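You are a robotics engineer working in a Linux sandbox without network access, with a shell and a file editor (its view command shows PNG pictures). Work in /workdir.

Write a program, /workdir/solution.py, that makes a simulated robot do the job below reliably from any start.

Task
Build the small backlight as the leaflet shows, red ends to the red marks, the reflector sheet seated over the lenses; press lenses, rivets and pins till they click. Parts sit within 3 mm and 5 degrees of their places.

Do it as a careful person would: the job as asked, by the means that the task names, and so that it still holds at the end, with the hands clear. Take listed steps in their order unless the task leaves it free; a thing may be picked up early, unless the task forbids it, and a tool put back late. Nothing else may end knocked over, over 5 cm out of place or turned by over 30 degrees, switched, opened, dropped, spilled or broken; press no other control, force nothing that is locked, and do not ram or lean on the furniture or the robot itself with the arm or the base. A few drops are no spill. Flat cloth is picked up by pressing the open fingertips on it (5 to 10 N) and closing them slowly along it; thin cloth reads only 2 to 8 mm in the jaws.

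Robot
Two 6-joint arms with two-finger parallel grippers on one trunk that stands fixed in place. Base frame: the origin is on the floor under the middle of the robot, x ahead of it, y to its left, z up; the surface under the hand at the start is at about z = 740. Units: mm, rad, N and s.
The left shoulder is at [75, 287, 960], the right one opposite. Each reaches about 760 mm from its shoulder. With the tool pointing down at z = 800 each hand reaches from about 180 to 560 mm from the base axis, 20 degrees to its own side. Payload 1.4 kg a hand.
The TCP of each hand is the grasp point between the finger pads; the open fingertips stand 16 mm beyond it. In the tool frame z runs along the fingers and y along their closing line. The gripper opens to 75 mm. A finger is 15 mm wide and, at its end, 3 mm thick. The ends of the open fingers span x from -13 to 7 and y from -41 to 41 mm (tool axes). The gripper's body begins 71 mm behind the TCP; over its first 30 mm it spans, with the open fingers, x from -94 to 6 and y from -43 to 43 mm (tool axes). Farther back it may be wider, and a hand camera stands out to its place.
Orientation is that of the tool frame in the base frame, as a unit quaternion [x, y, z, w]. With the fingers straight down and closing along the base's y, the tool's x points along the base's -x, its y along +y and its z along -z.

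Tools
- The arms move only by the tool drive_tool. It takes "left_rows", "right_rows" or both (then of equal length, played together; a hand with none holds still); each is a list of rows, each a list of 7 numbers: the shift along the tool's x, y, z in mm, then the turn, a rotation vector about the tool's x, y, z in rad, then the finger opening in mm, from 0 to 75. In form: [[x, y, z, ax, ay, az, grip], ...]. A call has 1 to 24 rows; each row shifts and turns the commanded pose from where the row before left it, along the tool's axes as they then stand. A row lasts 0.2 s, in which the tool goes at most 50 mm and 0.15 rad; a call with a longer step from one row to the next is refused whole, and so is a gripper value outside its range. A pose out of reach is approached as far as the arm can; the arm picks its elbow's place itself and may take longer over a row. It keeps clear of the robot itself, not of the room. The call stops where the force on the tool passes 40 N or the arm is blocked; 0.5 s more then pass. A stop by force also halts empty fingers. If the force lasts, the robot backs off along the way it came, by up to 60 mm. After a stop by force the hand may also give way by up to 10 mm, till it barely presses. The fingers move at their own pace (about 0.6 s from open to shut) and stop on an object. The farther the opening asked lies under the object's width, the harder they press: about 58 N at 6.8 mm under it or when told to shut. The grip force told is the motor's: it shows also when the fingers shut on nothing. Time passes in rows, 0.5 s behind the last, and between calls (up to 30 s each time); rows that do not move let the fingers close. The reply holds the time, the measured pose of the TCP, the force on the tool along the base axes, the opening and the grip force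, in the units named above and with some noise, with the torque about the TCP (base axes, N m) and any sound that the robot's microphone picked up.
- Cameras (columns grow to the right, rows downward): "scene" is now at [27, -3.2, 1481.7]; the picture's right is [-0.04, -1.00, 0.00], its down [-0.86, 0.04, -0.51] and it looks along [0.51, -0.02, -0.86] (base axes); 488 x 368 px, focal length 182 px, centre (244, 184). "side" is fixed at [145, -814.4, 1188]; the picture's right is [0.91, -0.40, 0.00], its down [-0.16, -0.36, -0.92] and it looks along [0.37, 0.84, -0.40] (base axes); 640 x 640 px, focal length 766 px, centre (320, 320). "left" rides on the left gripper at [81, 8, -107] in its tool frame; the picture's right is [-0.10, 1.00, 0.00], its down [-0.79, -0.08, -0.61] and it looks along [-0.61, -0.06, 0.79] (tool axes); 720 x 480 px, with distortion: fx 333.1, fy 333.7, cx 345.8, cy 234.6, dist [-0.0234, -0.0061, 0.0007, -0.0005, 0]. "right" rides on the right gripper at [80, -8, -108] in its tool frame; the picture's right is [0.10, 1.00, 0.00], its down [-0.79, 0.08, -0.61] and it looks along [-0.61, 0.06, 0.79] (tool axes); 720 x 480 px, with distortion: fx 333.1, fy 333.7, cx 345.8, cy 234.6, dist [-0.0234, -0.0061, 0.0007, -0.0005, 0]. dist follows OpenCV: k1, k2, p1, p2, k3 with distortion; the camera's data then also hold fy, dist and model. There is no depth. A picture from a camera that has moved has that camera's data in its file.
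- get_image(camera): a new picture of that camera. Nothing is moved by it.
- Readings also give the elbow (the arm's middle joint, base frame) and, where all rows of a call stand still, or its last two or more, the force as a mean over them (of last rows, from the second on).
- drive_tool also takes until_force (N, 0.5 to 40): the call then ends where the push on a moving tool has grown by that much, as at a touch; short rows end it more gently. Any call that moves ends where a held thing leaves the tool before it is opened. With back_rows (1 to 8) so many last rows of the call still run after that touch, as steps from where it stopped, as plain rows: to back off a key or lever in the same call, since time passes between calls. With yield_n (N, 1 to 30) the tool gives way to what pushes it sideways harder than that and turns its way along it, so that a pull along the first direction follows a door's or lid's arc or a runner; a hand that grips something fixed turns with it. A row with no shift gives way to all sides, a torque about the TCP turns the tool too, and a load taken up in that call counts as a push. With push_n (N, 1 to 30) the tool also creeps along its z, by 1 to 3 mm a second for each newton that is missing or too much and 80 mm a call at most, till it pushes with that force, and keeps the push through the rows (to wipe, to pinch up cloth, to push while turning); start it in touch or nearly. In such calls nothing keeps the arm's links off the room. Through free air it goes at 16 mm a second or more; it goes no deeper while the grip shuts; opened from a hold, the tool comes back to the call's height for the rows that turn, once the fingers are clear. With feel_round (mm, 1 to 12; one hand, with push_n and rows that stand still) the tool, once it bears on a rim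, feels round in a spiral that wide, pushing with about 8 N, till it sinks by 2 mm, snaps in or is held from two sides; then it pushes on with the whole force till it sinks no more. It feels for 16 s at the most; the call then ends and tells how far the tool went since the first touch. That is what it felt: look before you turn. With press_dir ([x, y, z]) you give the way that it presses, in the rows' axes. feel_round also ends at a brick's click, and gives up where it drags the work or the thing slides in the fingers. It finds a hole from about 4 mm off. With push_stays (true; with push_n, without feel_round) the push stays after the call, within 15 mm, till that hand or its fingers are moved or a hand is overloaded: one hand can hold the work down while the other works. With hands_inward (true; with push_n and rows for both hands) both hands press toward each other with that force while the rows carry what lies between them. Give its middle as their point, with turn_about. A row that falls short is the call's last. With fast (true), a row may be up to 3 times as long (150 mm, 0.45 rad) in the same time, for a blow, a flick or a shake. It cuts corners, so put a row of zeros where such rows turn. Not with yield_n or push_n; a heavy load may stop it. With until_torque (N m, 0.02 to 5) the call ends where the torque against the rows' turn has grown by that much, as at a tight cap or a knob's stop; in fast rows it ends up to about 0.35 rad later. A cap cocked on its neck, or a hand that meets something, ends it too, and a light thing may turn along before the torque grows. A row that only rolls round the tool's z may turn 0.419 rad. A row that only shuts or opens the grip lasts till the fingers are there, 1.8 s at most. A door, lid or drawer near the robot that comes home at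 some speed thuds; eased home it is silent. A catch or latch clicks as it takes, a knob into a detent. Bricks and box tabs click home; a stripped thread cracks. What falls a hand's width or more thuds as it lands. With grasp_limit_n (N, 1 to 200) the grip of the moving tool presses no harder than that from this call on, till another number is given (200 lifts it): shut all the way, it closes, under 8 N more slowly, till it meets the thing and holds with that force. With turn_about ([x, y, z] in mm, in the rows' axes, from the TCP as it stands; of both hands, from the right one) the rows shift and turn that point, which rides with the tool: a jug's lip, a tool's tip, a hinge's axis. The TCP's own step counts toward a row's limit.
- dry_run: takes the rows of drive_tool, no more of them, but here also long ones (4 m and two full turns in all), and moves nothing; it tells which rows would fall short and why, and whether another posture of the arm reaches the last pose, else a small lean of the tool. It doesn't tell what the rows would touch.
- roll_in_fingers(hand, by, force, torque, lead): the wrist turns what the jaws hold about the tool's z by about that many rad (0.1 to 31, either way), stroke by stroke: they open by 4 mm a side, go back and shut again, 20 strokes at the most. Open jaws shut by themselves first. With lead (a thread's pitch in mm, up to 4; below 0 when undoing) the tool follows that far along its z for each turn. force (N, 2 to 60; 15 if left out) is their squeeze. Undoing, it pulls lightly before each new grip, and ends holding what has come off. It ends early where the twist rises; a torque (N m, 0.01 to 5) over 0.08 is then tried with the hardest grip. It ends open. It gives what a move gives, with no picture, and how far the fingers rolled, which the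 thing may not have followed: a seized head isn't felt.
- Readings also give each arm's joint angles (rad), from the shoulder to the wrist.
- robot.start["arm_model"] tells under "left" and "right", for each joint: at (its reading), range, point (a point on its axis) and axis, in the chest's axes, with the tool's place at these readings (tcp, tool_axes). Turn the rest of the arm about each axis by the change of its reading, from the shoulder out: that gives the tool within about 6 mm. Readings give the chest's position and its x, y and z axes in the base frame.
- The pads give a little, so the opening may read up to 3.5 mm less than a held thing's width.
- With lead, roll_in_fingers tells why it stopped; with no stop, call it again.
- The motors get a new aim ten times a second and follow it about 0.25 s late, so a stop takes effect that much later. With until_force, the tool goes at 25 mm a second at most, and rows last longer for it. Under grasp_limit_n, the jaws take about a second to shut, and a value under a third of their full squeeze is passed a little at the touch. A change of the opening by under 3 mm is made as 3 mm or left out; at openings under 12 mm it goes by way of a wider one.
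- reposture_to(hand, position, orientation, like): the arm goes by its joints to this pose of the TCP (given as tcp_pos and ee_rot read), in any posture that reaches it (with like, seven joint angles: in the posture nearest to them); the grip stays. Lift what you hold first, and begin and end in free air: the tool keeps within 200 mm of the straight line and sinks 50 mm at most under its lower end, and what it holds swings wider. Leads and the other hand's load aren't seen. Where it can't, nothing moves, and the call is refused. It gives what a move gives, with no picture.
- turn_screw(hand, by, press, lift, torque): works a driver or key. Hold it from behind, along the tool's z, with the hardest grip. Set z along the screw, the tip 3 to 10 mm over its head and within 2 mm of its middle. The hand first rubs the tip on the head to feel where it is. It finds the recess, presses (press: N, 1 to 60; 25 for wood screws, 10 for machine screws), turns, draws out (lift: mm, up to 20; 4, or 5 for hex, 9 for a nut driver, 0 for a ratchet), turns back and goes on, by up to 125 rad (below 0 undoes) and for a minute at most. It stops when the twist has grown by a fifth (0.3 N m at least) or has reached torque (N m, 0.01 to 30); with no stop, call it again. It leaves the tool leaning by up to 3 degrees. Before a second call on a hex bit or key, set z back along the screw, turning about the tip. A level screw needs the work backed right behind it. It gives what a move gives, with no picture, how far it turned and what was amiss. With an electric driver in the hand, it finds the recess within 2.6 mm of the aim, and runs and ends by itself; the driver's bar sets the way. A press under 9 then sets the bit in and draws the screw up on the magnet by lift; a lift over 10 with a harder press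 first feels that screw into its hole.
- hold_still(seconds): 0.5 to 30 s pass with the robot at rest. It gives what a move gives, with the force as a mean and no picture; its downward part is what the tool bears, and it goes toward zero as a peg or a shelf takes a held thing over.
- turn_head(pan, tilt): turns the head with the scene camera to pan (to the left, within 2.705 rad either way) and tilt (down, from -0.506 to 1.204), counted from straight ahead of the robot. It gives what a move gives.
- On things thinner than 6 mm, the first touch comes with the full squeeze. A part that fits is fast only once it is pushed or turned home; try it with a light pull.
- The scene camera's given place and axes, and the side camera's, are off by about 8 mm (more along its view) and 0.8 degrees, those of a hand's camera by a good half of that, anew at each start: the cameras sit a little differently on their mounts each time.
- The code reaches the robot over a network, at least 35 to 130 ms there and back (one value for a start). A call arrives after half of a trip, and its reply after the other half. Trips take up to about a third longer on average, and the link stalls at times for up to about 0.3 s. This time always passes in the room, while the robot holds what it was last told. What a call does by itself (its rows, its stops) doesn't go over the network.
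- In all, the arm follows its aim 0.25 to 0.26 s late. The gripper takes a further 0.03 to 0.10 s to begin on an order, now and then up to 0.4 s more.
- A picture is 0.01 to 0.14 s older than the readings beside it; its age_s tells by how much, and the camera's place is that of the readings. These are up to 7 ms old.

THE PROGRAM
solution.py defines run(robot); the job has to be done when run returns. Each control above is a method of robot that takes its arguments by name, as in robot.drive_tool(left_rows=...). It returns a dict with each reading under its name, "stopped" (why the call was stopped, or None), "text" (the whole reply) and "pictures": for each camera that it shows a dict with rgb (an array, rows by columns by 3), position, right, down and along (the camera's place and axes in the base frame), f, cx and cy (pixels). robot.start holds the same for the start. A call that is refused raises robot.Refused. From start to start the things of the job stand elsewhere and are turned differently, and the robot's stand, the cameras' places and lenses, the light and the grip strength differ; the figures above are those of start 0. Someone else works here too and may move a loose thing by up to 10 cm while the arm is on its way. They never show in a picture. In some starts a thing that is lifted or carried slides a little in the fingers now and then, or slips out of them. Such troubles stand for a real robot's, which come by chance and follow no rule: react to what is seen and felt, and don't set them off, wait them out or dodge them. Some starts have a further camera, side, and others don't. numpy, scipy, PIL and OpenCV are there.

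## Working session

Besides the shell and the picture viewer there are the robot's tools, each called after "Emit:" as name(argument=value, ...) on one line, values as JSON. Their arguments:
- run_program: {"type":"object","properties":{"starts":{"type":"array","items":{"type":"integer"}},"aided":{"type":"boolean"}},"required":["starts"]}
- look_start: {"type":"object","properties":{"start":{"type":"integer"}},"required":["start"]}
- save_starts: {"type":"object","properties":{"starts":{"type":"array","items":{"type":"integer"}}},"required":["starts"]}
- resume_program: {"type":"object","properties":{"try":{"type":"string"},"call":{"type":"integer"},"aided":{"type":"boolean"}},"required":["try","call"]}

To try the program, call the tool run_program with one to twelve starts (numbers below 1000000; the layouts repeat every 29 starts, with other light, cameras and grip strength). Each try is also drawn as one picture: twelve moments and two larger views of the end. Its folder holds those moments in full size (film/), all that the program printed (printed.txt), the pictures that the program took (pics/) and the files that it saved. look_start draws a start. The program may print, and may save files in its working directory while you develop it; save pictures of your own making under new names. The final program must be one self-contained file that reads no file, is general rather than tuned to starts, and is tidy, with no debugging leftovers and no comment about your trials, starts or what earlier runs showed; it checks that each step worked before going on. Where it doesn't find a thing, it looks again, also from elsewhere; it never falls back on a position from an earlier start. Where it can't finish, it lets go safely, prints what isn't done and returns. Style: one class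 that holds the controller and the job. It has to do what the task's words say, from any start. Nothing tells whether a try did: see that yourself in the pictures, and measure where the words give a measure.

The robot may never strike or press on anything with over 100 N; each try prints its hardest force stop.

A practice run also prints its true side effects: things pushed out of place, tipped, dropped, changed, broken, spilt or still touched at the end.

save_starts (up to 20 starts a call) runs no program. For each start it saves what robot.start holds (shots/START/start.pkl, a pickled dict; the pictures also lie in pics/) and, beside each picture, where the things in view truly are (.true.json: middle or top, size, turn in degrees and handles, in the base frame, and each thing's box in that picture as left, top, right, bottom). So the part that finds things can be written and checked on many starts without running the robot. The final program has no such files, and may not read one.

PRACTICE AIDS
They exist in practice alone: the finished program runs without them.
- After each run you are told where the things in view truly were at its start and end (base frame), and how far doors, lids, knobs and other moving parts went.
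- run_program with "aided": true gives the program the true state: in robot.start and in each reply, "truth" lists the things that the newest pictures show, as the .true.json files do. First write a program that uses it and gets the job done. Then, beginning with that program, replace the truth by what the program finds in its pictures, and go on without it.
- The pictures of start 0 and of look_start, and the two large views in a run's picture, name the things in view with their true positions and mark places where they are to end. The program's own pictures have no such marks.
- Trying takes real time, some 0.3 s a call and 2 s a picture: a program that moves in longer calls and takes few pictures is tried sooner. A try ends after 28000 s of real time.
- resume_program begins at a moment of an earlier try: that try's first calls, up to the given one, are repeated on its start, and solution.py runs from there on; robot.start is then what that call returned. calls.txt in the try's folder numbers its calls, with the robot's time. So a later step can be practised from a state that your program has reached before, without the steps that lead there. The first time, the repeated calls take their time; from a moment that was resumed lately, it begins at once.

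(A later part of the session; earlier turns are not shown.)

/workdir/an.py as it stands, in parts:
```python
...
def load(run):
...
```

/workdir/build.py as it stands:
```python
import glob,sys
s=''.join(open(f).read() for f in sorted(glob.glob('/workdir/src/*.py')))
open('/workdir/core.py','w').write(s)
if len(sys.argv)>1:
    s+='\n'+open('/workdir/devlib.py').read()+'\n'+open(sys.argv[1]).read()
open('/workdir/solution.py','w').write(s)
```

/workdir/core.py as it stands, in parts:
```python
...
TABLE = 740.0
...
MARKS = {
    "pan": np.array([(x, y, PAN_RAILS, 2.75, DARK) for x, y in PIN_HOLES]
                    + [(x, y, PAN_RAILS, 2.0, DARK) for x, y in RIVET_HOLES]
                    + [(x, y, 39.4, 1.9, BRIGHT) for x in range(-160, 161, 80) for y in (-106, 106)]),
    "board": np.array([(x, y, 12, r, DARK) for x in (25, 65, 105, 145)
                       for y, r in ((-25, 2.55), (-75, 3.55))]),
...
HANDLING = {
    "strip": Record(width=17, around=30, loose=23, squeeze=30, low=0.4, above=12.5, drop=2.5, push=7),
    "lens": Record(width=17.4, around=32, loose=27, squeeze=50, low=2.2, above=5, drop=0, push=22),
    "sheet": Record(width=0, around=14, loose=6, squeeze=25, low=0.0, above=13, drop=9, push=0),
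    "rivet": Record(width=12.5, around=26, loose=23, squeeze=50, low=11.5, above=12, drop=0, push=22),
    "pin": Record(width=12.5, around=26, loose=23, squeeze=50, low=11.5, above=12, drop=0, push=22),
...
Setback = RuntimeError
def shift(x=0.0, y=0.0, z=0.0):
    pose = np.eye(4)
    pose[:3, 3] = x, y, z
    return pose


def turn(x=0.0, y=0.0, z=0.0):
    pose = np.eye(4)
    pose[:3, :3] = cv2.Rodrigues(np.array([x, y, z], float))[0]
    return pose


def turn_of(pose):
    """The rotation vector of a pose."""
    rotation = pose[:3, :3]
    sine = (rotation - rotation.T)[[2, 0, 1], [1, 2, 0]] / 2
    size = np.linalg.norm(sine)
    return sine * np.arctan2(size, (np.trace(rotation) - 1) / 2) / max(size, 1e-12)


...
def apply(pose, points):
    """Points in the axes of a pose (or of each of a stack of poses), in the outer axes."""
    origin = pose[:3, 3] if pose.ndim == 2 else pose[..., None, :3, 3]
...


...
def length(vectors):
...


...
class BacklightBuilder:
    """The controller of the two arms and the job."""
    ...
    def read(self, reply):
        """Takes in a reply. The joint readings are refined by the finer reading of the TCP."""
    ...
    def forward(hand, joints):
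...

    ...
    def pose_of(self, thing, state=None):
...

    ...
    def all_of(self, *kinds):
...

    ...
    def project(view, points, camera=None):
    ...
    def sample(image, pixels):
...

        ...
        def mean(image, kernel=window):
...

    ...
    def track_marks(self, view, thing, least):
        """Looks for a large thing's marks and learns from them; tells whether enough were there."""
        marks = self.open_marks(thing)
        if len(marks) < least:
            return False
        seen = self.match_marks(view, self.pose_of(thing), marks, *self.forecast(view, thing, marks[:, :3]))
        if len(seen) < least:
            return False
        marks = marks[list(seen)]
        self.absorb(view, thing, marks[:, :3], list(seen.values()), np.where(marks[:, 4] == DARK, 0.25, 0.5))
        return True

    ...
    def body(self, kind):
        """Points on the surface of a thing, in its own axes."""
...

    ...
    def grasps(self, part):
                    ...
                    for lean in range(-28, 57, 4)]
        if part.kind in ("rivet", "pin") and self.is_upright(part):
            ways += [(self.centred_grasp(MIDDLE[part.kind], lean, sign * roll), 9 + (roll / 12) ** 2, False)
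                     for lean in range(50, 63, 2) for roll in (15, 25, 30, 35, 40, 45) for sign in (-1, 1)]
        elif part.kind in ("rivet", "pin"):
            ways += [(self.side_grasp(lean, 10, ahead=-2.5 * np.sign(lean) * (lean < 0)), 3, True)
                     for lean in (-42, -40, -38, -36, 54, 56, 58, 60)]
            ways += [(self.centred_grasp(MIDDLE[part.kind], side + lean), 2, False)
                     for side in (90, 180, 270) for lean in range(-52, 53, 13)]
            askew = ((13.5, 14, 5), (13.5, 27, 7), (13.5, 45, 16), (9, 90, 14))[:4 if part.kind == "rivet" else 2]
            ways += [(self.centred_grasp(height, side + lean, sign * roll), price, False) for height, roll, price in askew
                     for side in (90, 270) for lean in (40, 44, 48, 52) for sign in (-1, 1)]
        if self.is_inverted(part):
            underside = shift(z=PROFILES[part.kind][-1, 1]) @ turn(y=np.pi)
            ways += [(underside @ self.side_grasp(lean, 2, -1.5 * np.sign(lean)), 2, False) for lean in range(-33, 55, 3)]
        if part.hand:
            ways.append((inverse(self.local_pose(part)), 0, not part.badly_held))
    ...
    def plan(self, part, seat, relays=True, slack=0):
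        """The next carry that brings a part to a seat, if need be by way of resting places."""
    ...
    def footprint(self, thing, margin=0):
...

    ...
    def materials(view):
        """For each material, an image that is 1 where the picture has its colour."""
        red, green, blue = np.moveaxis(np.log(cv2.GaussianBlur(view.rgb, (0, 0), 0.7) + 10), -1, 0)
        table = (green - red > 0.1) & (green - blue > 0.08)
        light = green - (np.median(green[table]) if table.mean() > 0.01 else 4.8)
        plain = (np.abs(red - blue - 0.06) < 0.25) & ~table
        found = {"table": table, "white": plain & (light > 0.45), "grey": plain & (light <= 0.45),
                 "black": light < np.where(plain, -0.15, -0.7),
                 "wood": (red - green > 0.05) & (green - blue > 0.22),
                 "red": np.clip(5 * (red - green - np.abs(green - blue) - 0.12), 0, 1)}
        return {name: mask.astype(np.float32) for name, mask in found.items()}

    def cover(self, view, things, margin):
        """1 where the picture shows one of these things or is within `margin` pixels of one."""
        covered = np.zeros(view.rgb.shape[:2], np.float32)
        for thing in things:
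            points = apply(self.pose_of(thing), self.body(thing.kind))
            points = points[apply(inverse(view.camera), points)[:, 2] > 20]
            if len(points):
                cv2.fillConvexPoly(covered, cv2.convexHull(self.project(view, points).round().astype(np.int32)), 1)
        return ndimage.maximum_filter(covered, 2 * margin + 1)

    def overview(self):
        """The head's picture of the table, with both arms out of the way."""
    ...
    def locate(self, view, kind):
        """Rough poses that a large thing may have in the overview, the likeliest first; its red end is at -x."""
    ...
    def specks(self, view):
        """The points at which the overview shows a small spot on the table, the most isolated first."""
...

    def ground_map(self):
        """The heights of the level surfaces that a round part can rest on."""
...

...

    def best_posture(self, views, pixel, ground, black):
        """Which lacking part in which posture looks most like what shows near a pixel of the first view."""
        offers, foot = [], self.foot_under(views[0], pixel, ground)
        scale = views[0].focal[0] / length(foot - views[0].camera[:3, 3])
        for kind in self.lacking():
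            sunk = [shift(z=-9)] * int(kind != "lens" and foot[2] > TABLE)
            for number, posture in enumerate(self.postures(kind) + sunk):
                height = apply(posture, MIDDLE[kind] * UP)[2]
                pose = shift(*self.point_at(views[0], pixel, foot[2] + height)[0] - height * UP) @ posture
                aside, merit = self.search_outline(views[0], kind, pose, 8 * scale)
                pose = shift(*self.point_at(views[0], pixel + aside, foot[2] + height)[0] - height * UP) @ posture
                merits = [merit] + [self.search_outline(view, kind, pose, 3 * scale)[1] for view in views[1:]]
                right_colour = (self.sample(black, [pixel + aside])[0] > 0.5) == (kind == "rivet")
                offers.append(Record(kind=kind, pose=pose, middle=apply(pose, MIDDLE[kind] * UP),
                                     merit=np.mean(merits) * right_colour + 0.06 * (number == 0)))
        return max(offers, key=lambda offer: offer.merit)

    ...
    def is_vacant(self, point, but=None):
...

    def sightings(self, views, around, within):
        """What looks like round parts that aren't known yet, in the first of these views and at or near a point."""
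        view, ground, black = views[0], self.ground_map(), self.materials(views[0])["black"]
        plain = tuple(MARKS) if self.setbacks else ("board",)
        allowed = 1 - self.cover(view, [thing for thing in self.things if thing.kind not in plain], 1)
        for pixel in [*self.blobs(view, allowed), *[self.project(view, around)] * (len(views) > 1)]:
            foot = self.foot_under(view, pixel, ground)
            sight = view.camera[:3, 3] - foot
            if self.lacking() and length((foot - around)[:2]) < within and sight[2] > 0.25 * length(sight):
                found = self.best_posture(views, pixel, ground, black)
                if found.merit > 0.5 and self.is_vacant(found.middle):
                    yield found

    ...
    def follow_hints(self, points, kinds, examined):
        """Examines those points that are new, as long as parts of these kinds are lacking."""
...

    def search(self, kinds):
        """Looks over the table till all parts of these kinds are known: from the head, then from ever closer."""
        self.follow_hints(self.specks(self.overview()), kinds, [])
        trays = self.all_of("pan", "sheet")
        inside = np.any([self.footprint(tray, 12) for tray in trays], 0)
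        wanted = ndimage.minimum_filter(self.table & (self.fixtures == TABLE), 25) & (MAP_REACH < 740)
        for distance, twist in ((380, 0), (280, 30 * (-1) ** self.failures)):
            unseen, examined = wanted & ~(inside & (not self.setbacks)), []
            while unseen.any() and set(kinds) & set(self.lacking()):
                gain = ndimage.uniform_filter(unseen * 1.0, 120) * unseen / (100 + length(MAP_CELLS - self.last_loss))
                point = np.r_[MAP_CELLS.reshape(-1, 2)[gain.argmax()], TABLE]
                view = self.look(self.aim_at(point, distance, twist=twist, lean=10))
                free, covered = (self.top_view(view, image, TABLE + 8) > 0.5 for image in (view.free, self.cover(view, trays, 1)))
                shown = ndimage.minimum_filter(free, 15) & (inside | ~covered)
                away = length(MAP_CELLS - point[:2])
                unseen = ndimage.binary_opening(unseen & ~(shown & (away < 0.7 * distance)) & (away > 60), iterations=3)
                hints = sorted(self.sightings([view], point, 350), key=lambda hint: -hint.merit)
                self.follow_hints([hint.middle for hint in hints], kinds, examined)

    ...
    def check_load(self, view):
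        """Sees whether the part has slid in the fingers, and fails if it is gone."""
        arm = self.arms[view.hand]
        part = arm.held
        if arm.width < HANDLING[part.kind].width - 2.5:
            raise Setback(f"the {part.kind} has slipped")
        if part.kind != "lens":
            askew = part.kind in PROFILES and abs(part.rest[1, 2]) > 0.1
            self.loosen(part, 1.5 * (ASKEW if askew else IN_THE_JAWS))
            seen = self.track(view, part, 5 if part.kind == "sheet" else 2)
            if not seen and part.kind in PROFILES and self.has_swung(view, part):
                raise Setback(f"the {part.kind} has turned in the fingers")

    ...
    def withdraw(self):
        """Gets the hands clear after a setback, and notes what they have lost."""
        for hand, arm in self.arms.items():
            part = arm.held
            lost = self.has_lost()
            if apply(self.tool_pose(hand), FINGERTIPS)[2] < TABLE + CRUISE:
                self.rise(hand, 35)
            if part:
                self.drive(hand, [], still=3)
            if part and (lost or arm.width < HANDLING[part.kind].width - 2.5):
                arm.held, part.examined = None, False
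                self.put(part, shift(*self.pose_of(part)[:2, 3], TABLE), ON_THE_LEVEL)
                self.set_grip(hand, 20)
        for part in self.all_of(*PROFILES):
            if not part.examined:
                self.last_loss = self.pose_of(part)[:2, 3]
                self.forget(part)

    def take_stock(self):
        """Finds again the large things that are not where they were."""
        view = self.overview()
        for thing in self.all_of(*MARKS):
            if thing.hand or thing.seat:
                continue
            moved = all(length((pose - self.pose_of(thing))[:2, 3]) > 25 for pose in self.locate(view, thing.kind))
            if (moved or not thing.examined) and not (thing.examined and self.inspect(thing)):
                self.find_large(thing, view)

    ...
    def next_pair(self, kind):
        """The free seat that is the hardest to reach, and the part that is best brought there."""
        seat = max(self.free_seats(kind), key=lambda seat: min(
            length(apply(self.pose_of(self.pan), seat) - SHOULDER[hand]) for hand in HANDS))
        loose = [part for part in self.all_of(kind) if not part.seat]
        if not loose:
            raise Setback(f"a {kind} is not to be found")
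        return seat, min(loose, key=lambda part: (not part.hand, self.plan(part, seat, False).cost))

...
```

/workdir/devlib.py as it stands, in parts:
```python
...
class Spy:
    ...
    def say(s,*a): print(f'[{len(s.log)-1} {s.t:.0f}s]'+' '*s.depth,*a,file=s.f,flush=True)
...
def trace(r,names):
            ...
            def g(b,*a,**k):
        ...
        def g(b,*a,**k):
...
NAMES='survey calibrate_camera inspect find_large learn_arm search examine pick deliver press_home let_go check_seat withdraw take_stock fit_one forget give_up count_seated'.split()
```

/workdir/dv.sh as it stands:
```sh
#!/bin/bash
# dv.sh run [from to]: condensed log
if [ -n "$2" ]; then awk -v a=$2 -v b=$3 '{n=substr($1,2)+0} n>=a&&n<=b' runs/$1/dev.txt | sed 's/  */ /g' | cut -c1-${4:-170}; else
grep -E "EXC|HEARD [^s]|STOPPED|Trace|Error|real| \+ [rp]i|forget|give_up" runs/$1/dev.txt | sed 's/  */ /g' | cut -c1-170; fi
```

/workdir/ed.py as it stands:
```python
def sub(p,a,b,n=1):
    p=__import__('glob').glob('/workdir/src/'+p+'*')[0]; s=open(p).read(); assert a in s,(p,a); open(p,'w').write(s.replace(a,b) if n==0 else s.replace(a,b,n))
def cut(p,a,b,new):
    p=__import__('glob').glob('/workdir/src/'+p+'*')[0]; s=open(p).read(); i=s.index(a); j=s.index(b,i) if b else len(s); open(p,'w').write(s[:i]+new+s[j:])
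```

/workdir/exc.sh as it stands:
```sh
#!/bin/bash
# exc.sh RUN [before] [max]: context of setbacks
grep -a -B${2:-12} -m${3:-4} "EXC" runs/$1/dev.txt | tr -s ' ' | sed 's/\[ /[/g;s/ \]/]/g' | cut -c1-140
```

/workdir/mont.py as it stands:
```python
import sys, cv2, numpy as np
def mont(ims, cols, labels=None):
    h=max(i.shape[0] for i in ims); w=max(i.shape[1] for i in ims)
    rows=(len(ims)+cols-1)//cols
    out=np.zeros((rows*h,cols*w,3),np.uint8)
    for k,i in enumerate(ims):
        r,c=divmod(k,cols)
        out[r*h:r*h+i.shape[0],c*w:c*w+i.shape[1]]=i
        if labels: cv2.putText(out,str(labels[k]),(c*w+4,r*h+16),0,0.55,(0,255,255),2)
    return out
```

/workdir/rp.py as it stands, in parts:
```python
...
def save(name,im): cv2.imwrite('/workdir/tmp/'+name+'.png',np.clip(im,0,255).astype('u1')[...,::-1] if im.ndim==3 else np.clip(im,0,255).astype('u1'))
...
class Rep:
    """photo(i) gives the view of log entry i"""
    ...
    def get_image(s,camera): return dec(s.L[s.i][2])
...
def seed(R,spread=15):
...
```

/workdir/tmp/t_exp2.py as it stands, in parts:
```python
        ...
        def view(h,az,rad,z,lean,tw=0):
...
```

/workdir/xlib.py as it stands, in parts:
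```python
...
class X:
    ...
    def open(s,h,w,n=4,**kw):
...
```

View /workdir/tmp/m.png

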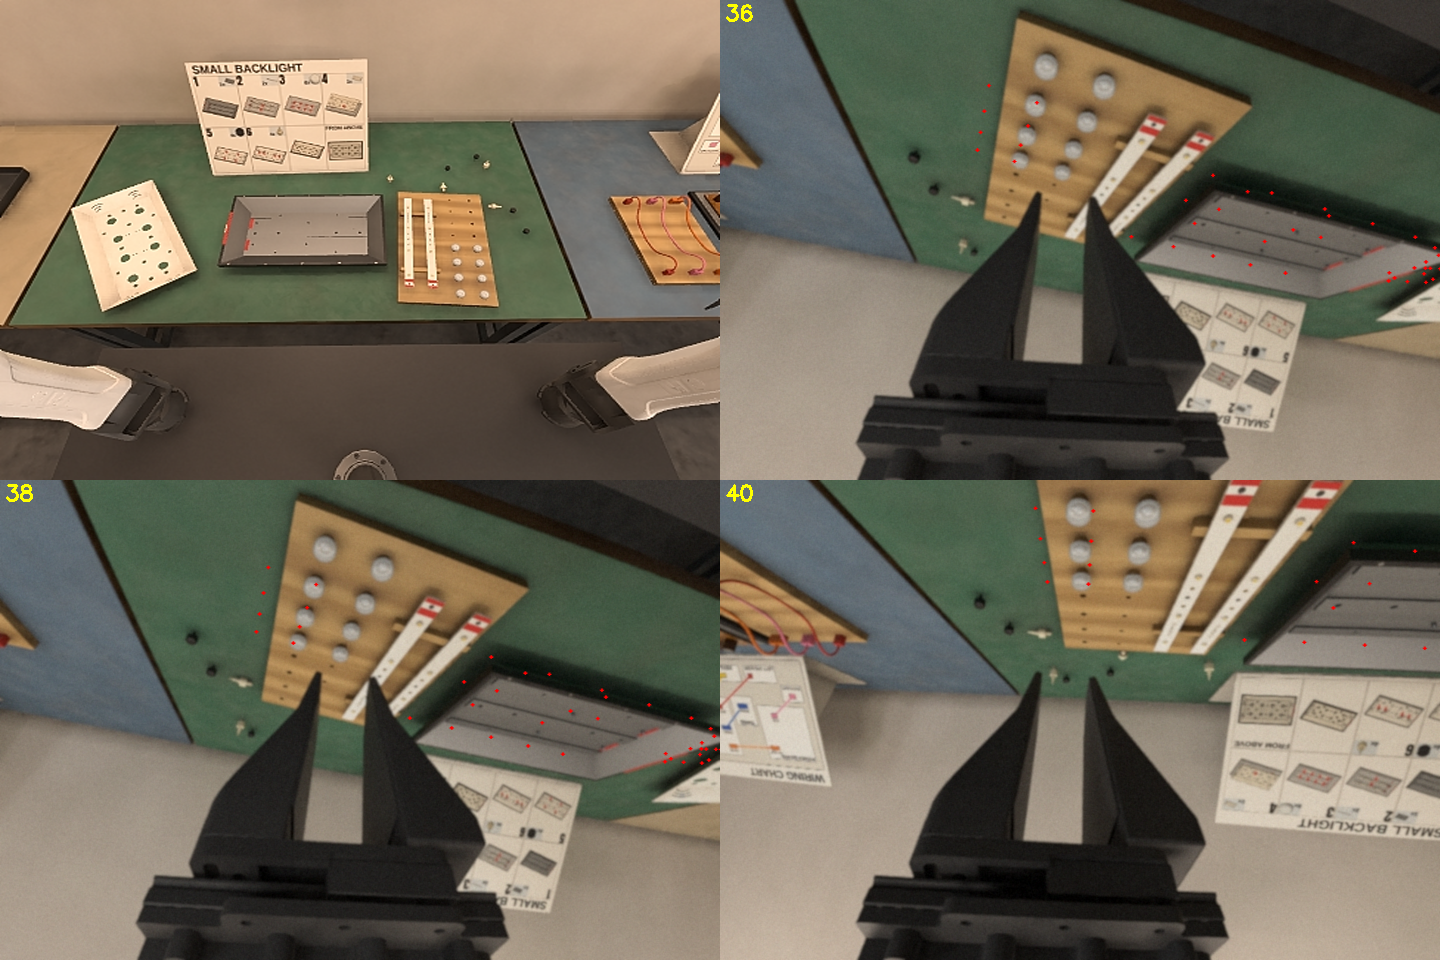

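```bash
cd /workdir && ls shots | wc -l && cat > tmp/a25.py <<'EOF'
from rp import *
R=Rep('032_start160'); b=R.b; R.i=3; b.make_room_for=lambda h:None; v=b.overview(); M=b.materials(v)
ims=[v.rgb]+[np.dstack([M[k]*255]*3) for k in ('table','wood','red','white','grey')]
save('m',np.vstack([np.hstack(ims[:3]),np.hstack(ims[3:])]))
import os
rows=[]
S={int(d.split('/')[-2]):pickle.load(open(d,'rb')) for d in glob.glob('/workdir/shots/*/start.pkl')}
for d in glob.glob('/workdir/runs/*/log.pkl'):
    s=int(d.split('start')[1].split('/')[0])
    if s not in S:
        x=pickle.load(open(d,'rb')); x=x[0] if isinstance(x,list) else x
        if 'scene' in x[2].get('pictures',{}): S[s]=x[2]
pickle.dump(S,open('/workdir/tmp/starts.pkl','wb'))
for cam in ('scene','left','right'):
  rows=[]
  for s,o in S.items():
    l=np.log(cv2.GaussianBlur(o['pictures'][cam]['rgb'].astype('f4'),(0,0),.7)+10); r,g,bl=np.moveaxis(l,-1,0)
    t=(2*g-r-bl>.3)&(g>r)&(g>bl)
    rows.append((s,np.median((g-r)[t]),np.median((g-bl)[t]),np.median(g[t]),np.median((g-r)[:40]),np.median((g-bl)[:40])))
  rows=np.array(rows); print(cam,len(rows)); print(np.nanpercentile(rows[:,1:],[0,5,50,95,100],axis=0)); print(rows[rows[:,0]==160])
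EOF
PYTHONPATH=$PYTHONPATH:.:.. python3 tmp/a25.py 2>&1 | grep -v Warn
```

```text
33
scene 67
[[ 0.11  0.16  4.62 -0.17  0.05]
 [ 0.18  0.16  4.65 -0.1   0.06]
 [ 0.23  0.2   4.79 -0.06  0.09]
 [ 0.28  0.25  4.91 -0.01  0.13]
 [ 0.3   0.3   4.98  0.    0.18]]
[[160.     0.11   0.3    4.75  -0.17   0.18]]
left 67
[[ 0.18  0.09  4.62 -0.03 -0.09]
 [ 0.2   0.17  4.73 -0.02  0.  ]
 [ 0.23  0.2   4.88  0.02  0.04]
 [ 0.28  0.24  5.05  0.22  0.22]
 [ 0.44  0.24  5.17  0.22  0.24]]
[[160.     0.22   0.22   5.17  -0.     0.05]]
right 67
[[ 0.17  0.15  4.62 -0.04 -0.1 ]
 [ 0.2   0.16  4.71 -0.02 -0.01]
 [ 0.23  0.2   4.86  0.05  0.07]
 [ 0.27  0.23  5.04  0.21  0.21]
 [ 0.28  0.24  5.1   0.24  0.23]]
[[160.     0.2    0.23   4.82  -0.03   0.04]]
```

View /workdir/tmp/m.png

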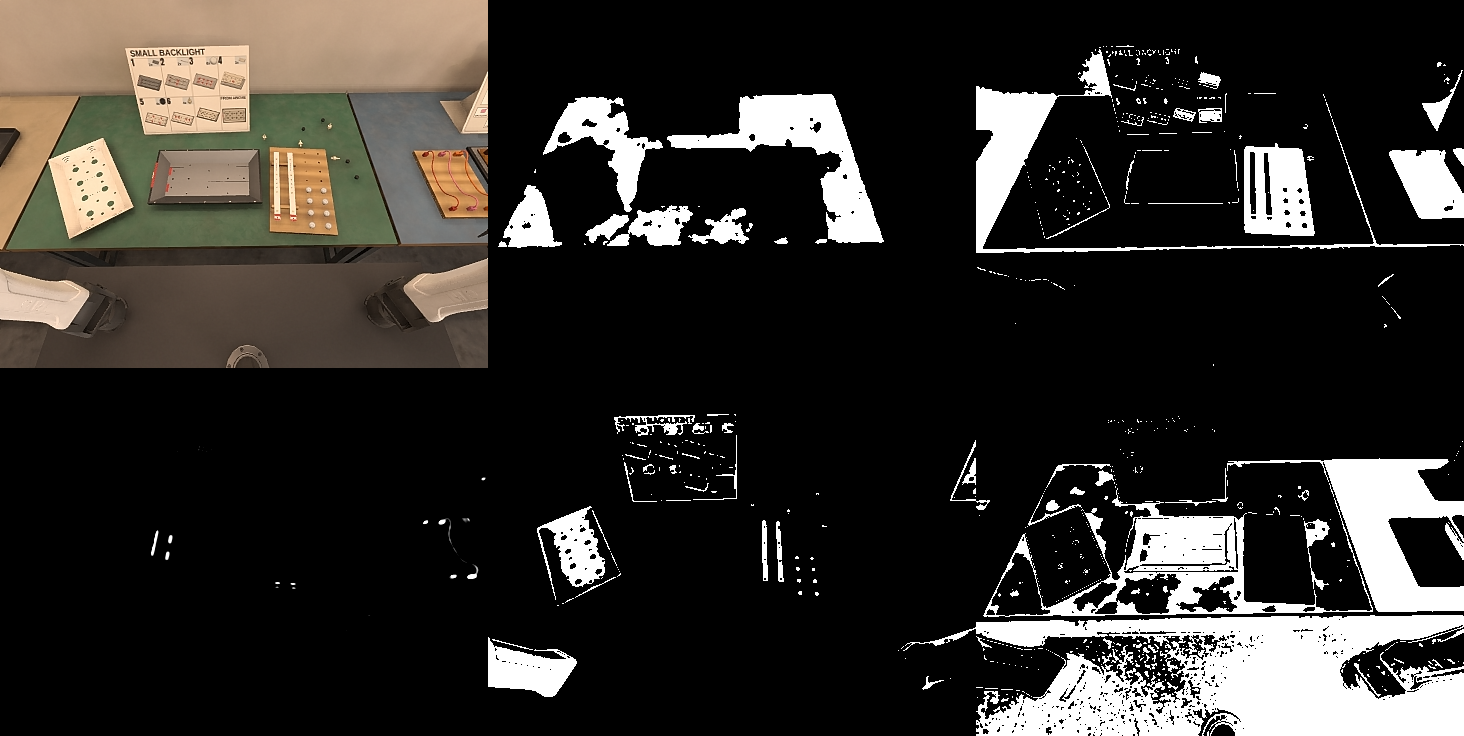

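```bash
cd /workdir && cat > tmp/e.py <<'EOF'
from ed import *
sub('50_find','''        """For each material, an image that is 1 where the picture has its colour."""
        red, green, blue = np.moveaxis(np.log(cv2.GaussianBlur(view.rgb, (0, 0), 0.7) + 10), -1, 0)
''','''        """For each material, an image that is 1 where the picture has its colour; the table shows the colour cast."""
        red, green, blue = np.moveaxis(np.log(cv2.GaussianBlur(view.rgb, (0, 0), 0.7) + 10), -1, 0)
        greenish = (2 * green - red - blue > 0.28) & (np.abs(red - blue) < 0.4)
        cast = (np.median((red - blue)[greenish]) + 0.03) / 2 if greenish.mean() > 0.02 else 0
        red, blue = red - cast, blue + cast
''')
sub('50_find','''    def cover(self''','''    def shows_sheet(self, view, sheet):
        """Whether the picture is evenly white where the sheet should be; the pan has holes at the same places."""
        pixels = self.project(view, apply(self.pose_of(sheet), self.body("sheet") * [0.93, 0.85, 0.8]))
        free, white, light = (self.sample(image, pixels) for image in (view.free, self.materials(view)["white"], view.rgb[..., 1]))
        return np.sum(free * white * (light > 0.7 * np.percentile(light * free, 95))) >= 0.6 * free.sum()

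    def cover(self''')
sub('30_vision','''        if len(seen) < least:
            return False
''','''        if len(seen) < least or (thing.kind == "sheet" and thing.seat and not self.shows_sheet(view, thing)):
            return False
''')
EOF
PYTHONPATH=. python3 tmp/e.py; cat > tmp/a26.py <<'EOF'
from rp import *
for d in sorted(glob.glob('/workdir/runs/0[123]*/log.pkl')):
    f=open(d,'rb'); L=[]
    try:
        for _ in range(12): L.append(pickle.load(f))
    except Exception: pass
    if isinstance(L[0],list): L=L[0]
    if L[0][2]['time_s']>0: continue
    R=Rep.__new__(Rep); R.L=L; R.start=L[0][2]; b=R.b=BacklightBuilder(R)
    try: R.i=next(i for i,e in enumerate(L) if e[0]=='get_image' and e[1]['camera']=='scene')
    except StopIteration: continue
    b.make_room_for=lambda h:None; v=b.overview(); out=[]
    try: o,T=seed(R)
    except Exception: continue
    for k in ('pan','sheet','board'):
        P=b.locate(v,k); Q=b.pose_of(getattr(o,k))
        E=inverse(Q)@P[0]; a=np.degrees(np.arctan2(E[1,0],E[0,0])); a=(a+90)%180-90 if k=='sheet' else a
        out.append((length(E[:2,3]),abs(a)))
    out=np.array(out)
    if out[:,0].max()>28 or out[:,1].max()>4 or '160' in d: print(d.split('/')[-2],out.round().ravel())
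EOF
PYTHONPATH=$PYTHONPATH:.:.. python3 tmp/a26.py 2>&1 | grep -v Warn; ./exc.sh 032_start162 16 2
```

```text
011_start2 [31.  1. 25.  0. 37.  1.]
011_start3 [18.  1. 29.  0. 12.  0.]
021_start127 [21.  0. 29.  1. 17.  0.]
022_start89 [24.  1. 30.  2. 12.  1.]
023_start129 [22.  0. 28.  1. 10.  0.]
025_start158 [29.  0. 36.  1. 13.  0.]
032_start160 [17.  0. 17.  0. 23.  0.]
[368 566s] mv [418.1 196.1 755.2] miss [-0.3 0.1 0.2] F [1.18 -0.04 3.52] w 17.6
[368 567s] HEARD snap
[369 567s] mv [418.1 196.1 750.2] miss [-0.4 0.3 3.2] F [1.6 -0.1 12.2] w 17.6
[369 567s] let_go left [-35. 0. 3.] strip#13[452.1 203.1 748.]y11t0
[370 568s] grip (27,) 27.5 [418.2 196. 751.8]
[371 569s] mv [418.2 195.9 786.8] miss [0.9 -0.4 -1.6] F [1.13 0.17 -1.8] w 27.5
[371 569s] fit_one lens
[371 569s] pick right lens#19[368.1 -265.9 761.]y0t0 cost0.5 lean20 -> (-103.0, -34.0, 11.0)
[374 576s] look right ('lens', True) board#11:3/0.05/d0.2 lens#17:67/0.33/d0.1 pin#23:64/0.39/d0.1 rivet#24:63/0.55/d0.0 pin#28:62/0.33/d0.1
[375 579s] mv [370. -265.5 767.4] miss [-0.3 -1.1 0.9] F [0.03 0.01 1.36] w 31.7
[376 579s] look right ('lens', True) lens#17:77/0.46/d0.3 pin#23:67/0.50/d0.1 pin#28:58/0.42/d0.2 lens#19:60/0.41/d0.0
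[377 580s] mv [370. -265.5 762.7] miss [0.1 0.4 0.5] F [-0.54 -0.49 1.23] w 31.7
[378 582s] grip (0, 50) 17.6 [370.2 -265.6 762.6]
[379 583s] mv [370.2 -265.6 802.6] miss [0.4 -0.4 -1.5] F [0.23 -0.01 -1.65] w 17.6
[379 583s] deliver right lens#19[368.6 -266.4 799.5]y0t0 cost6.9 lean20 -> [-103. 0. 11.]
[379 587s] STOPPED stopped in row 10 (right hand): the held thing left the tool; the commanded pose is now the measured one
[380 587s] EXC RuntimeError('stopped in row 10 (right hand): the held thing left the tool; the commanded pose is now the measured one')
--
[382 589s] forget lens#19[392.6 99.4 740.]y0t0
[382 589s] take_stock
[385 595s] fit_one lens
[385 595s] search ['lens']
[386 595s] examine [281. 407. 752.]
[388 601s] look left pan#9:5/0.35/d1.3 sheet#10:8/0.10/d1.0 pin#28:58/0.43/d0.4 pin#29:60/0.33/d0.3
[390 605s] look left sheet#10:15/0.13/d3.4
[390 605s] + lens#30[361.4 453.2 740.]y0t0
[390 605s] pick left lens#30[360.8 453.8 740.]y0t0 cost0.3 lean4 -> (-103.0, -34.0, 11.0)
[392 609s] look left ('lens', True) lens#30:37/0.38/d1.1 sheet#10:10/0.24/d1.7 lens#30:57/0.58/d0.5
[393 611s] mv [360.4 453.6 745.3] miss [0.8 -0.8 0.8] F [-0.13 -0.56 1.37] w 31.7
[394 611s] look left ('lens', True) sheet#10:8/0.16/d1.5 lens#30:45/0.26/d0.9
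[395 612s] mv [360.7 453.2 742.1] miss [0.9 -0.9 0.7] F [-2.22 -1.48 0.92] w 31.7
[396 613s] mv [360.7 453.2 742.1] miss [-0. -0. 0.4] F [0.26 -0.42 0.51] w 31.7
[397 615s] grip (0, 50) 0.0 [360.8 453.5 741.9]
[398 616s] grip (32,) 32.0 [360.3 453.2 742.5]
[398 616s] EXC RuntimeError('the lens did not come into the jaws')
```

```bash
cd /workdir && for f in runs/0[123]*/dev.txt; do n=$(grep -ac " deliver " $f); s=$(grep -a " deliver \| pick \|STOPPED.*left the tool" $f | grep -a -B1 STOPPED | grep -av "^--" | awk '/STOPPED/{printf "%s%s ",$1,$7; next}{printf "%s:%s",$3,substr($5,1,4)}'); [ $n -gt 5 ] && echo "$(echo $f | cut -d/ -f2) $n $s"; done | tr '\n' ';'; echo; ./exc.sh 032_start169 6 2; cat src/35_parts.py
```

```text
012_start1 14 ;013_start0 18 ;013_start5 23 ;014_start16 22 ;014_start7 24 ;015_start36 22 ;015_start45 28 ;020_start101 31 ;020_start98 22 deliver:lens[2902 ;021_start127 8 ;022_start100 27 ;022_start104 27 ;022_start89 24 ;022_start96 32 ;025_start109 32 pick:stri[1245 ;025_start158 30 ;025_start91 24 ;025_start94 30 pick:stri[855 ;027_start125 30 ;027_start131 23 ;027_start133 21 ;027_start156 32 ;032_start162 19 deliver:lens[37910 ;032_start169 31 deliver:lens[3154 ;032_start173 29 ;
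[312 528s] grip (0, 50) 17.7 [420.8 199. 753.2]
[313 529s] mv [420.8 199. 793.2] miss [-0.4 -0.1 -1.4] F [-0.07 -0.15 -1.48] w 17.7
[313 529s] deliver left lens#17[420.4 198.9 789.6]y43t0 cost0.0 lean8 -> (35.0, -34.0, 11.0)
[315 531s] look left ('pan', True) strip#13:5/0.21/d0.4 rivet#22:49/0.34/d0.4 pan#9:8/0.17/d0.1
[315 531s] load w 17.7 [0. 0. 0. 0. 0. 0.]
[315 533s] STOPPED stopped in row 4 (left hand): the held thing left the tool; the commanded pose is now the measured one
[316 533s] EXC RuntimeError('stopped in row 4 (left hand): the held thing left the tool; the commanded pose is now the measured one')
--
[513 800s] mv [335.4 -251.1 780.6] miss [-1.2 -0.8 -0.9] F [0.68 0.76 -1.72] w 23.5
[513 800s] pick right rivet#22[338.5 -239.5 747.]y-135t90 cost22.6 lean38 -> [25. -75. 3.]
[515 806s] look right ('rivet', True) pin#26:75/0.28/d0.8 pin#27:68/0.30/d1.4 pin#29:72/0.30/d0.2 rivet#22:69/0.37/d3.8
[516 809s] mv [331.3 -248.7 748.4] miss [-0.5 -0.1 1.5] F [0.38 -0.85 1.3] w 26.5
[517 809s] look right ('rivet', True) pin#27:64/0.25/d1.3 pin#29:77/0.34/d0.8 rivet#22:67/0.47/d1.7
[517 810s] STOPPED stopped in row 3 (right hand): the force on the tool passed its limit at 40 N (the readings are from after the stop); the
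[518 810s] EXC RuntimeError('stopped in row 3 (right hand): the force on the tool passed its limit at 40 N (the readings are from after the 
    # ------------------------------------------------- seeing the round parts

    def outline(self, view, kind, pose):
        """Points along a round part's outline in this view (in its axes), and its outward normals there."""
        angles = np.arange(28) * 2 * np.pi / 28
        rings = np.array([np.c_[r * np.cos(angles), r * np.sin(angles), z + 0 * angles] for r, z in PROFILES[kind]])
        pixels = self.project(view, apply(pose, rings))
        pieces = []
        for k in range(len(rings) - 1):
            solid, flat = np.vstack(rings[k:k + 2]), np.vstack(pixels[k:k + 2])
            hull = cv2.convexHull(flat.astype(np.float32), returnPoints=False)[:, 0]
            hull = np.r_[hull, hull[0]]
            sides = np.diff(flat[hull], axis=0)
            normals = sides[:, ::-1] * [1, -1] / np.maximum(length(sides), 1e-6)[:, None]
            way = np.r_[0, np.cumsum(length(sides))]
            stops = np.arange(0.5, way[-1], max(1.0, np.ptp(pixels, axis=(0, 1)).sum() / 45))
            pieces.append(Record(points=np.array([np.interp(stops, way, c) for c in solid[hull].T]).T,
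                                 normals=normals[np.searchsorted(way, stops) - 1],
                                 walls=normals, limits=(normals * flat[hull[:-1]]).sum(1)))
        points = np.vstack([piece.points for piece in pieces])
        flat = self.project(view, apply(pose, points))
        shown = np.all([(flat @ piece.walls.T - piece.limits).max(1) > -0.15 for piece in pieces], 0)
        shown &= ~np.any(np.tril((length(flat[:, None] - flat) < 0.7) & shown, -1), 1)
        return points[shown], np.vstack([piece.normals for piece in pieces])[shown]

    @staticmethod
    def edge_tensor(view):
        """For each pixel, how clear an edge it lies on, as a vector at twice the edge's angle."""
        if view.edges is None:
            shade = cv2.GaussianBlur(np.log(view.rgb + 25), (0, 0), 0.9)
            shade = np.dstack([shade, 3 * (shade[..., 1] - shade[..., 0])])
            across, down = (cv2.Sobel(shade, -1, *order, scale=1 / 8) for order in ((1, 0), (0, 1)))
            tensor = np.dstack([(across * across - down * down).sum(2), 2 * (across * down).sum(2)])
            size = length(tensor) + 1e-9
            view.edges = tensor * (view.free * np.tanh(np.sqrt(size) / 0.12) / size)[..., None]
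        return view.edges

    def search_outline(self, view, kind, pose, reach):
        """The shift in the picture (up to `reach` pixels) at which the outline fits best, and how well (0 to 1)."""
        points, normals = self.outline(view, kind, pose)
        pixels = self.project(view, apply(pose, points))
        span = np.arange(-int(reach), int(reach) + 1)
        shifts = np.stack(np.meshgrid(span, span), -1).reshape(-1, 2)
        doubled = np.c_[normals[:, 0] ** 2 - normals[:, 1] ** 2, 2 * normals.prod(1)]
        moved = shifts[:, None] + pixels
        shown = np.maximum(self.sample(view.free, moved).sum(1), 0.7 * len(points))
        merit = (self.sample(self.edge_tensor(view), moved) * doubled).sum((1, 2)) / shown
        return shifts[merit.argmax()], merit.max()

    def fit_outline(self, view, kind, pose, reach):
        """The points of an outline that lie on edges near its expected place, and their share of it."""
        points, normals = self.outline(view, kind, pose)
        aside, merit = self.search_outline(view, kind, pose, reach)
        pixels = self.project(view, apply(pose, points)) + aside
        shade = np.sqrt(view.rgb + 4)
        for tolerance in (1.0, 0.5):
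            offsets, steps = self.steps_across(shade, pixels, normals, 2)
            gaps, strength = self.nearest_peaks(offsets, length(steps))
            found = pixels + gaps[:, None] * normals
            shown = np.minimum(self.sample(view.free, pixels + normals), self.sample(view.free, pixels - normals)) > 0.9
            weights = shown * np.minimum(strength / 0.5, 1) ** 2 / (1 + (gaps / tolerance) ** 2)
            swirl = (pixels - pixels.mean(0))[:, ::-1] * [0.04, -0.04]
            rows = np.c_[normals, (normals * swirl).sum(1), np.ones(len(normals))]
            step = np.linalg.solve(rows.T * weights @ rows + np.diag([0.1, 0.1, 0.3, 2]), rows.T * weights @ gaps)
            pixels = pixels + step[:2] + step[2] * swirl
        fitting = shown & (strength > 0.15) & (np.abs(gaps - rows @ step) < 0.8)
        return Record(points=points[fitting], pixels=found[fitting], normals=normals[fitting], merit=merit,
                      share=fitting.sum() / max(shown.sum(), 0.4 * len(shown)))

    def slants(self, view, thing):
        """The poses of a round part as it may be turned about the line of sight."""
        pose, index = self.pose_of(thing), thing.index[3:]
        sight = (self.local_pose(thing) @ inverse(pose))[:3, :3] @ (pose - view.camera)[:3, 3]
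        sight /= length(sight)
        way = self.covariance[np.ix_(index, index)] @ sight
        count = int(60 * np.sqrt(abs(way @ sight))) if thing.hand or not self.is_upright(thing) else 0
        for angle in np.arange(-count, count + 1) * 0.045:
            state = self.state.copy()
            state[index] += angle * way / (way @ sight + 1e-12)
            yield self.pose_of(thing, state)

    def track_outline(self, view, thing):
        """Looks for a round part where it is expected and learns from it; tells whether it is there."""
        reach = np.clip(4 * np.sqrt(np.diag(self.forecast(view, thing, [MIDDLE[thing.kind] * UP])[1]).max()), 5, 30)
        pose = max(self.slants(view, thing), key=lambda pose: self.search_outline(view, thing.kind, pose, reach)[1])
        fit = self.fit_outline(view, thing.kind, pose, reach)
        there = fit.share > 0.5 and fit.share * fit.merit > 0.29
        if there:
            self.absorb(view, thing, fit.points, fit.pixels, 0.2 * np.sqrt(len(fit.points)), fit.normals)
        return there
```

```bash
cd /workdir && ./dv.sh 032_start169 498 528 150 | grep -v " mv .*F.*w 12" | cut -c1-150; python3 sh.py 032_start169 515 517 -c 180,60,540,300
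```

```text
[498 770s] mv [364.1 163.6 788.7] miss [-0.7 -1.3 -1.2] F [-0.35 -0.51 -0.98] w 23.5
[498 770s] fit_one rivet
[498 770s] pick right rivet#22[ 570. -253. 758.]y178t180 cost46.2 lean129 -> [ 338. -240. 751.]
[500 779s] look right ('rivet', True) board#11:4/0.08/d1.7 rivet#22:78/0.16/d0.2
[501 781s] mv [ 571.6 -252.7 748.5] miss [-0.2 1.6 2.3] F [-0.62 -0.41 1.73] w 26.5
[502 781s] look right ('rivet', True) rivet#22:69/0.37/d1.9
[503 782s] mv [ 571.9 -252.5 745.8] miss [-0.6 -0.2 -0.1] F [-1.43 0.04 1.36] w 26.5
[504 784s] grip (0, 50) 12.4 [ 572.3 -252.9 746.4]
[506 785s] look right 
[506 785s] load w 12.4 [ 0.23 0.01 0.33 0.02 2.37 -0.03] rivet#22:58/0.45/d0.7
[506 785s] deliver right rivet#22[ 571.6 -250.8 797.5]y178t177 cost41.3 lean126 -> [ 338. -240. 751.]
[508 794s] look right pin#26:68/0.25/d1.3 pin#27:69/0.22/d0.4 pin#29:63/0.36/d0.2
[508 794s] load w 12.4 [ 0.05 0.11 0.63 -0.07 4.24 0.13] rivet#22:55/0.15/d0.7
[511 798s] let_go right [ 338.2 -239.8 751.3] None
[512 798s] grip (23,) 23.5 [ 330.9 -247.1 745.6]
[513 800s] mv [ 335.4 -251.1 780.6] miss [-1.2 -0.8 -0.9] F [ 0.68 0.76 -1.72] w 23.5
[513 800s] pick right rivet#22[ 338.5 -239.5 747. ]y-135t90 cost22.6 lean38 -> [ 25. -75. 3.]
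[515 806s] look right ('rivet', True) pin#26:75/0.28/d0.8 pin#27:68/0.30/d1.4 pin#29:72/0.30/d0.2 rivet#22:69/0.37/d3.8
[516 809s] mv [ 331.3 -248.7 748.4] miss [-0.5 -0.1 1.5] F [ 0.38 -0.85 1.3 ] w 26.5
[517 809s] look right ('rivet', True) pin#27:64/0.25/d1.3 pin#29:77/0.34/d0.8 rivet#22:67/0.47/d1.7
[517 810s] STOPPED stopped in row 3 (right hand): the force on the tool passed its limit at 40 N (the readings are from after the stop); the commanded
[518 810s] EXC RuntimeError('stopped in row 3 (right hand): the force on the tool passed its limit at 40 N (the readings are from after the stop); the
[518 810s] withdraw
[519 812s] mv [ 331.7 -247.4 780.9] miss [-1. -1.4 -0.2] F [ 0.27 0.97 -1.64] w 26.5
[519 812s] take_stock
[521 816s] fit_one rivet
[521 816s] pick right rivet#22[ 342.2 -238.2 747.5]y-137t90 cost23.4 lean38 -> [ 25. -75. 3.]
[523 824s] look right ('rivet', True) pin#26:77/0.27/d0.2 pin#27:66/0.29/d0.6 pin#29:78/0.30/d0.1 rivet#22:71/0.22/d0.3
[524 827s] mv [ 332.3 -247.7 747.8] miss [-1.1 0.2 0. ] F [-0.57 -0.44 1.73] w 26.5
[525 827s] look right ('rivet', True) pin#27:71/0.38/d0.9 pin#29:92/0.31/d0.5 rivet#22:67/0.44/d0.5
[526 829s] mv [ 332.5 -247.5 745.2] miss [-0.5 -0.3 0.6] F [-3.69 -0.98 6.52] w 26.2
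[527 830s] mv [ 332.5 -247.5 745.2] miss [-0.5 -0.3 0.6] F [-4.42 -0.99 7.02] w 26.2
[528 831s] mv [ 332.5 -247.5 745.2] miss [-0.5 -0.3 0.6] F [-4.17 -0.88 7.11] w 26.2
```

View /workdir/tmp/m.png

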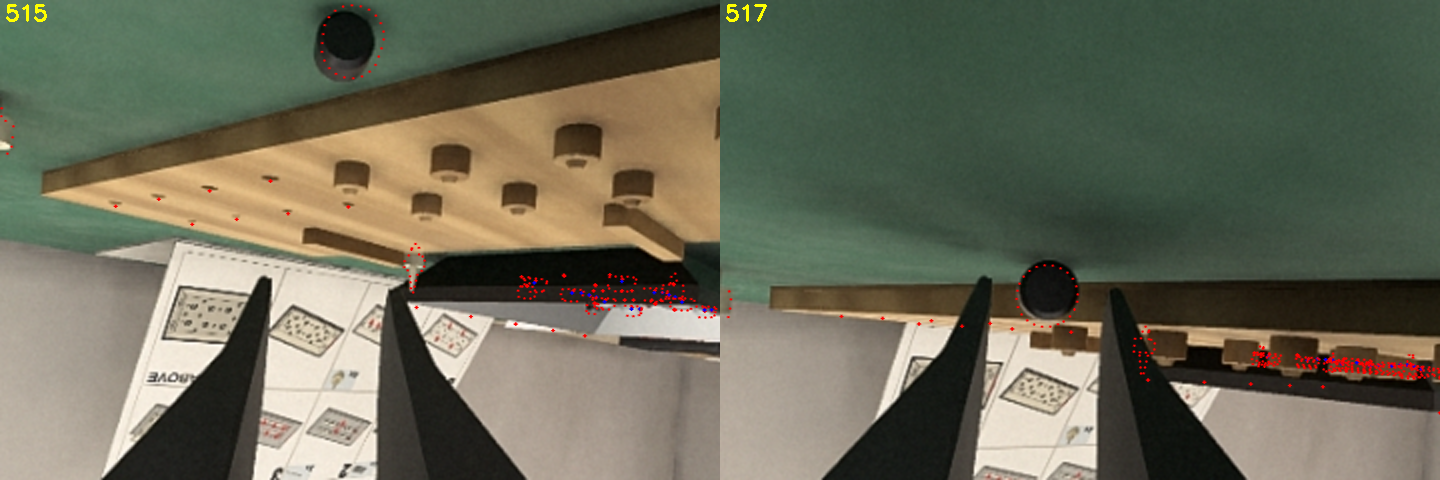

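```bash
cd /workdir && cat > tmp/e.py <<'EOF'
from ed import *
sub('60_job','''        if arm.width < HANDLING[part.kind].width - 2.5:
            raise Setback(f"the {part.kind} has slipped")
''','''        if arm.width < HANDLING[part.kind].width - 2.5 or (part.kind == "sheet" and not self.shows_sheet(view, part)):
            part.examined = False
            raise Setback(f"the {part.kind} has slipped")
''')
sub('60_job','if part and (lost or arm.width','if part and (lost or not part.examined or arm.width')
cut('60_job','''        for thing in self.all_of(*MARKS):
            if thing.hand or thing.seat:''','''            moved =''','''        (sheet,) = self.all_of("sheet")
        for thing in sorted(self.all_of(*MARKS), key=lambda thing: thing is not sheet):
            hidden = thing is not sheet and not sheet.seat and np.any(self.footprint(sheet, -15) & self.footprint(thing))
            if thing.hand or thing.seat or hidden:
                continue
''')
sub('60_job','''        return seat, min(loose, key=lambda part: (not part.hand, self.plan(part, seat, False).cost))''',
'''        return seat, min(loose, key=lambda part: (not part.hand, self.plan(part, seat, False).cost, self.pose_of(part)[0, 3]))''')
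sub('50_find','def best_posture(self, views, pixel, ground, black):','def best_posture(self, views, pixel, ground, materials):')
sub('50_find','''                right_colour = (self.sample(black, [pixel + aside])[0] > 0.5) == (kind == "rivet")
''','''                black, green = (self.sample(materials[name], [pixel + aside])[0] > 0.5 for name in ("black", "table"))
                right_colour = black if kind == "rivet" else not (black or green)
''')
sub('55_look','view, ground, black = views[0], self.ground_map(), self.materials(views[0])["black"]','view, ground, materials = views[0], self.ground_map(), self.materials(views[0])')
sub('55_look','self.best_posture(views, pixel, ground, black)','self.best_posture(views, pixel, ground, materials)')
sub('55_look','''        self.follow_hints(self.specks(self.overview()), kinds, [])
''','''        self.follow_hints([np.r_[self.last_loss, TABLE + 12]] * bool(self.failures) + list(self.specks(self.overview())), kinds, [])
''')
sub('45_plan','for side in (90, 180, 270) for lean in range(-52, 53, 13)]','for side in (90, 180, 270) for lean in (-49, 49, *range(-52, 53, 13))]')
EOF
PYTHONPATH=. python3 tmp/e.py; cat > tmp/t_drop.py <<'EOF'
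_run=run
P_DROP={'strip':.3,'lens':.25,'sheet':.45,'rivet':.3,'pin':.3}
def run(robot):
    global MOST_FAILURES
    MOST_FAILURES=5
    r=Spy(robot); trace(r,NAMES); rng=np.random.default_rng(int(robot.start['pictures']['scene']['rgb'].sum()))
    B=BacklightBuilder; f=B.fit_one; st=Record(armed=False,fix={},n=0)
    def fit_one(b,kind):
        try: f(b,kind)
        except Setback as e:
            if 'to be found' in str(e): raise KeyboardInterrupt
            raise
    B.fit_one=fit_one
    tr=B.travel
    def travel(b,hand,joints):
        p=b.arms[hand].held; st.armed=bool(p) and not b.failures and rng.random()<P_DROP[p.kind]
        try: tr(b,hand,joints)
        finally: st.armed=False
    B.travel=travel
    dt=r.drive_tool
    def drive_tool(**k):
        key=next(x for x in k if x.endswith('_rows')); h=key[:-5]; rows=k[key]; b=r.b
        if h in st.fix:
            D=st.fix.pop(h); dt(**{key:[[*map(float,D[:3,3]),*map(float,turn_of(D)),0.]]})
        if not st.armed: return dt(**k)
        st.armed=False; n=rng.integers(0,max(len(rows)-2,1)); C=b.arms[h].command; kind=b.arms[h].held.kind
        rows=[x[:6]+[x[6] if j<n else 32.] for j,x in enumerate(rows[:n+3])]
        for x in rows: C=C@shift(*x[:3])@turn(*x[3:6])
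        dt(**{key:rows}); o=dict(dt(**{key:[[0.]*7]})); b.read(o); st.fix[h]=inverse(C)@b.forward(h,b.arms[h].joints)
        r.get_image(camera='scene'); r.say('DROP',kind,b.pose_of(b.arms[h].held)[:3,3].round(),[(t['centre'],t['yaw'],t['tilt']) for t in r.truth or [] if kind in t['name'] and (kind in MARKS or b.is_vacant(np.array(t['centre']),b.arms[h].held))])
        o['stopped']='fake: the held thing left the tool'; return o
    r.drive_tool=drive_tool
    try: _run(r)
    except KeyboardInterrupt: print('dev stop')
    except Exception: r.say(traceback.format_exc()); print(traceback.format_exc())
    r.save()
EOF
python3 build.py tmp/t_drop.py
```

```text
(no output)
```

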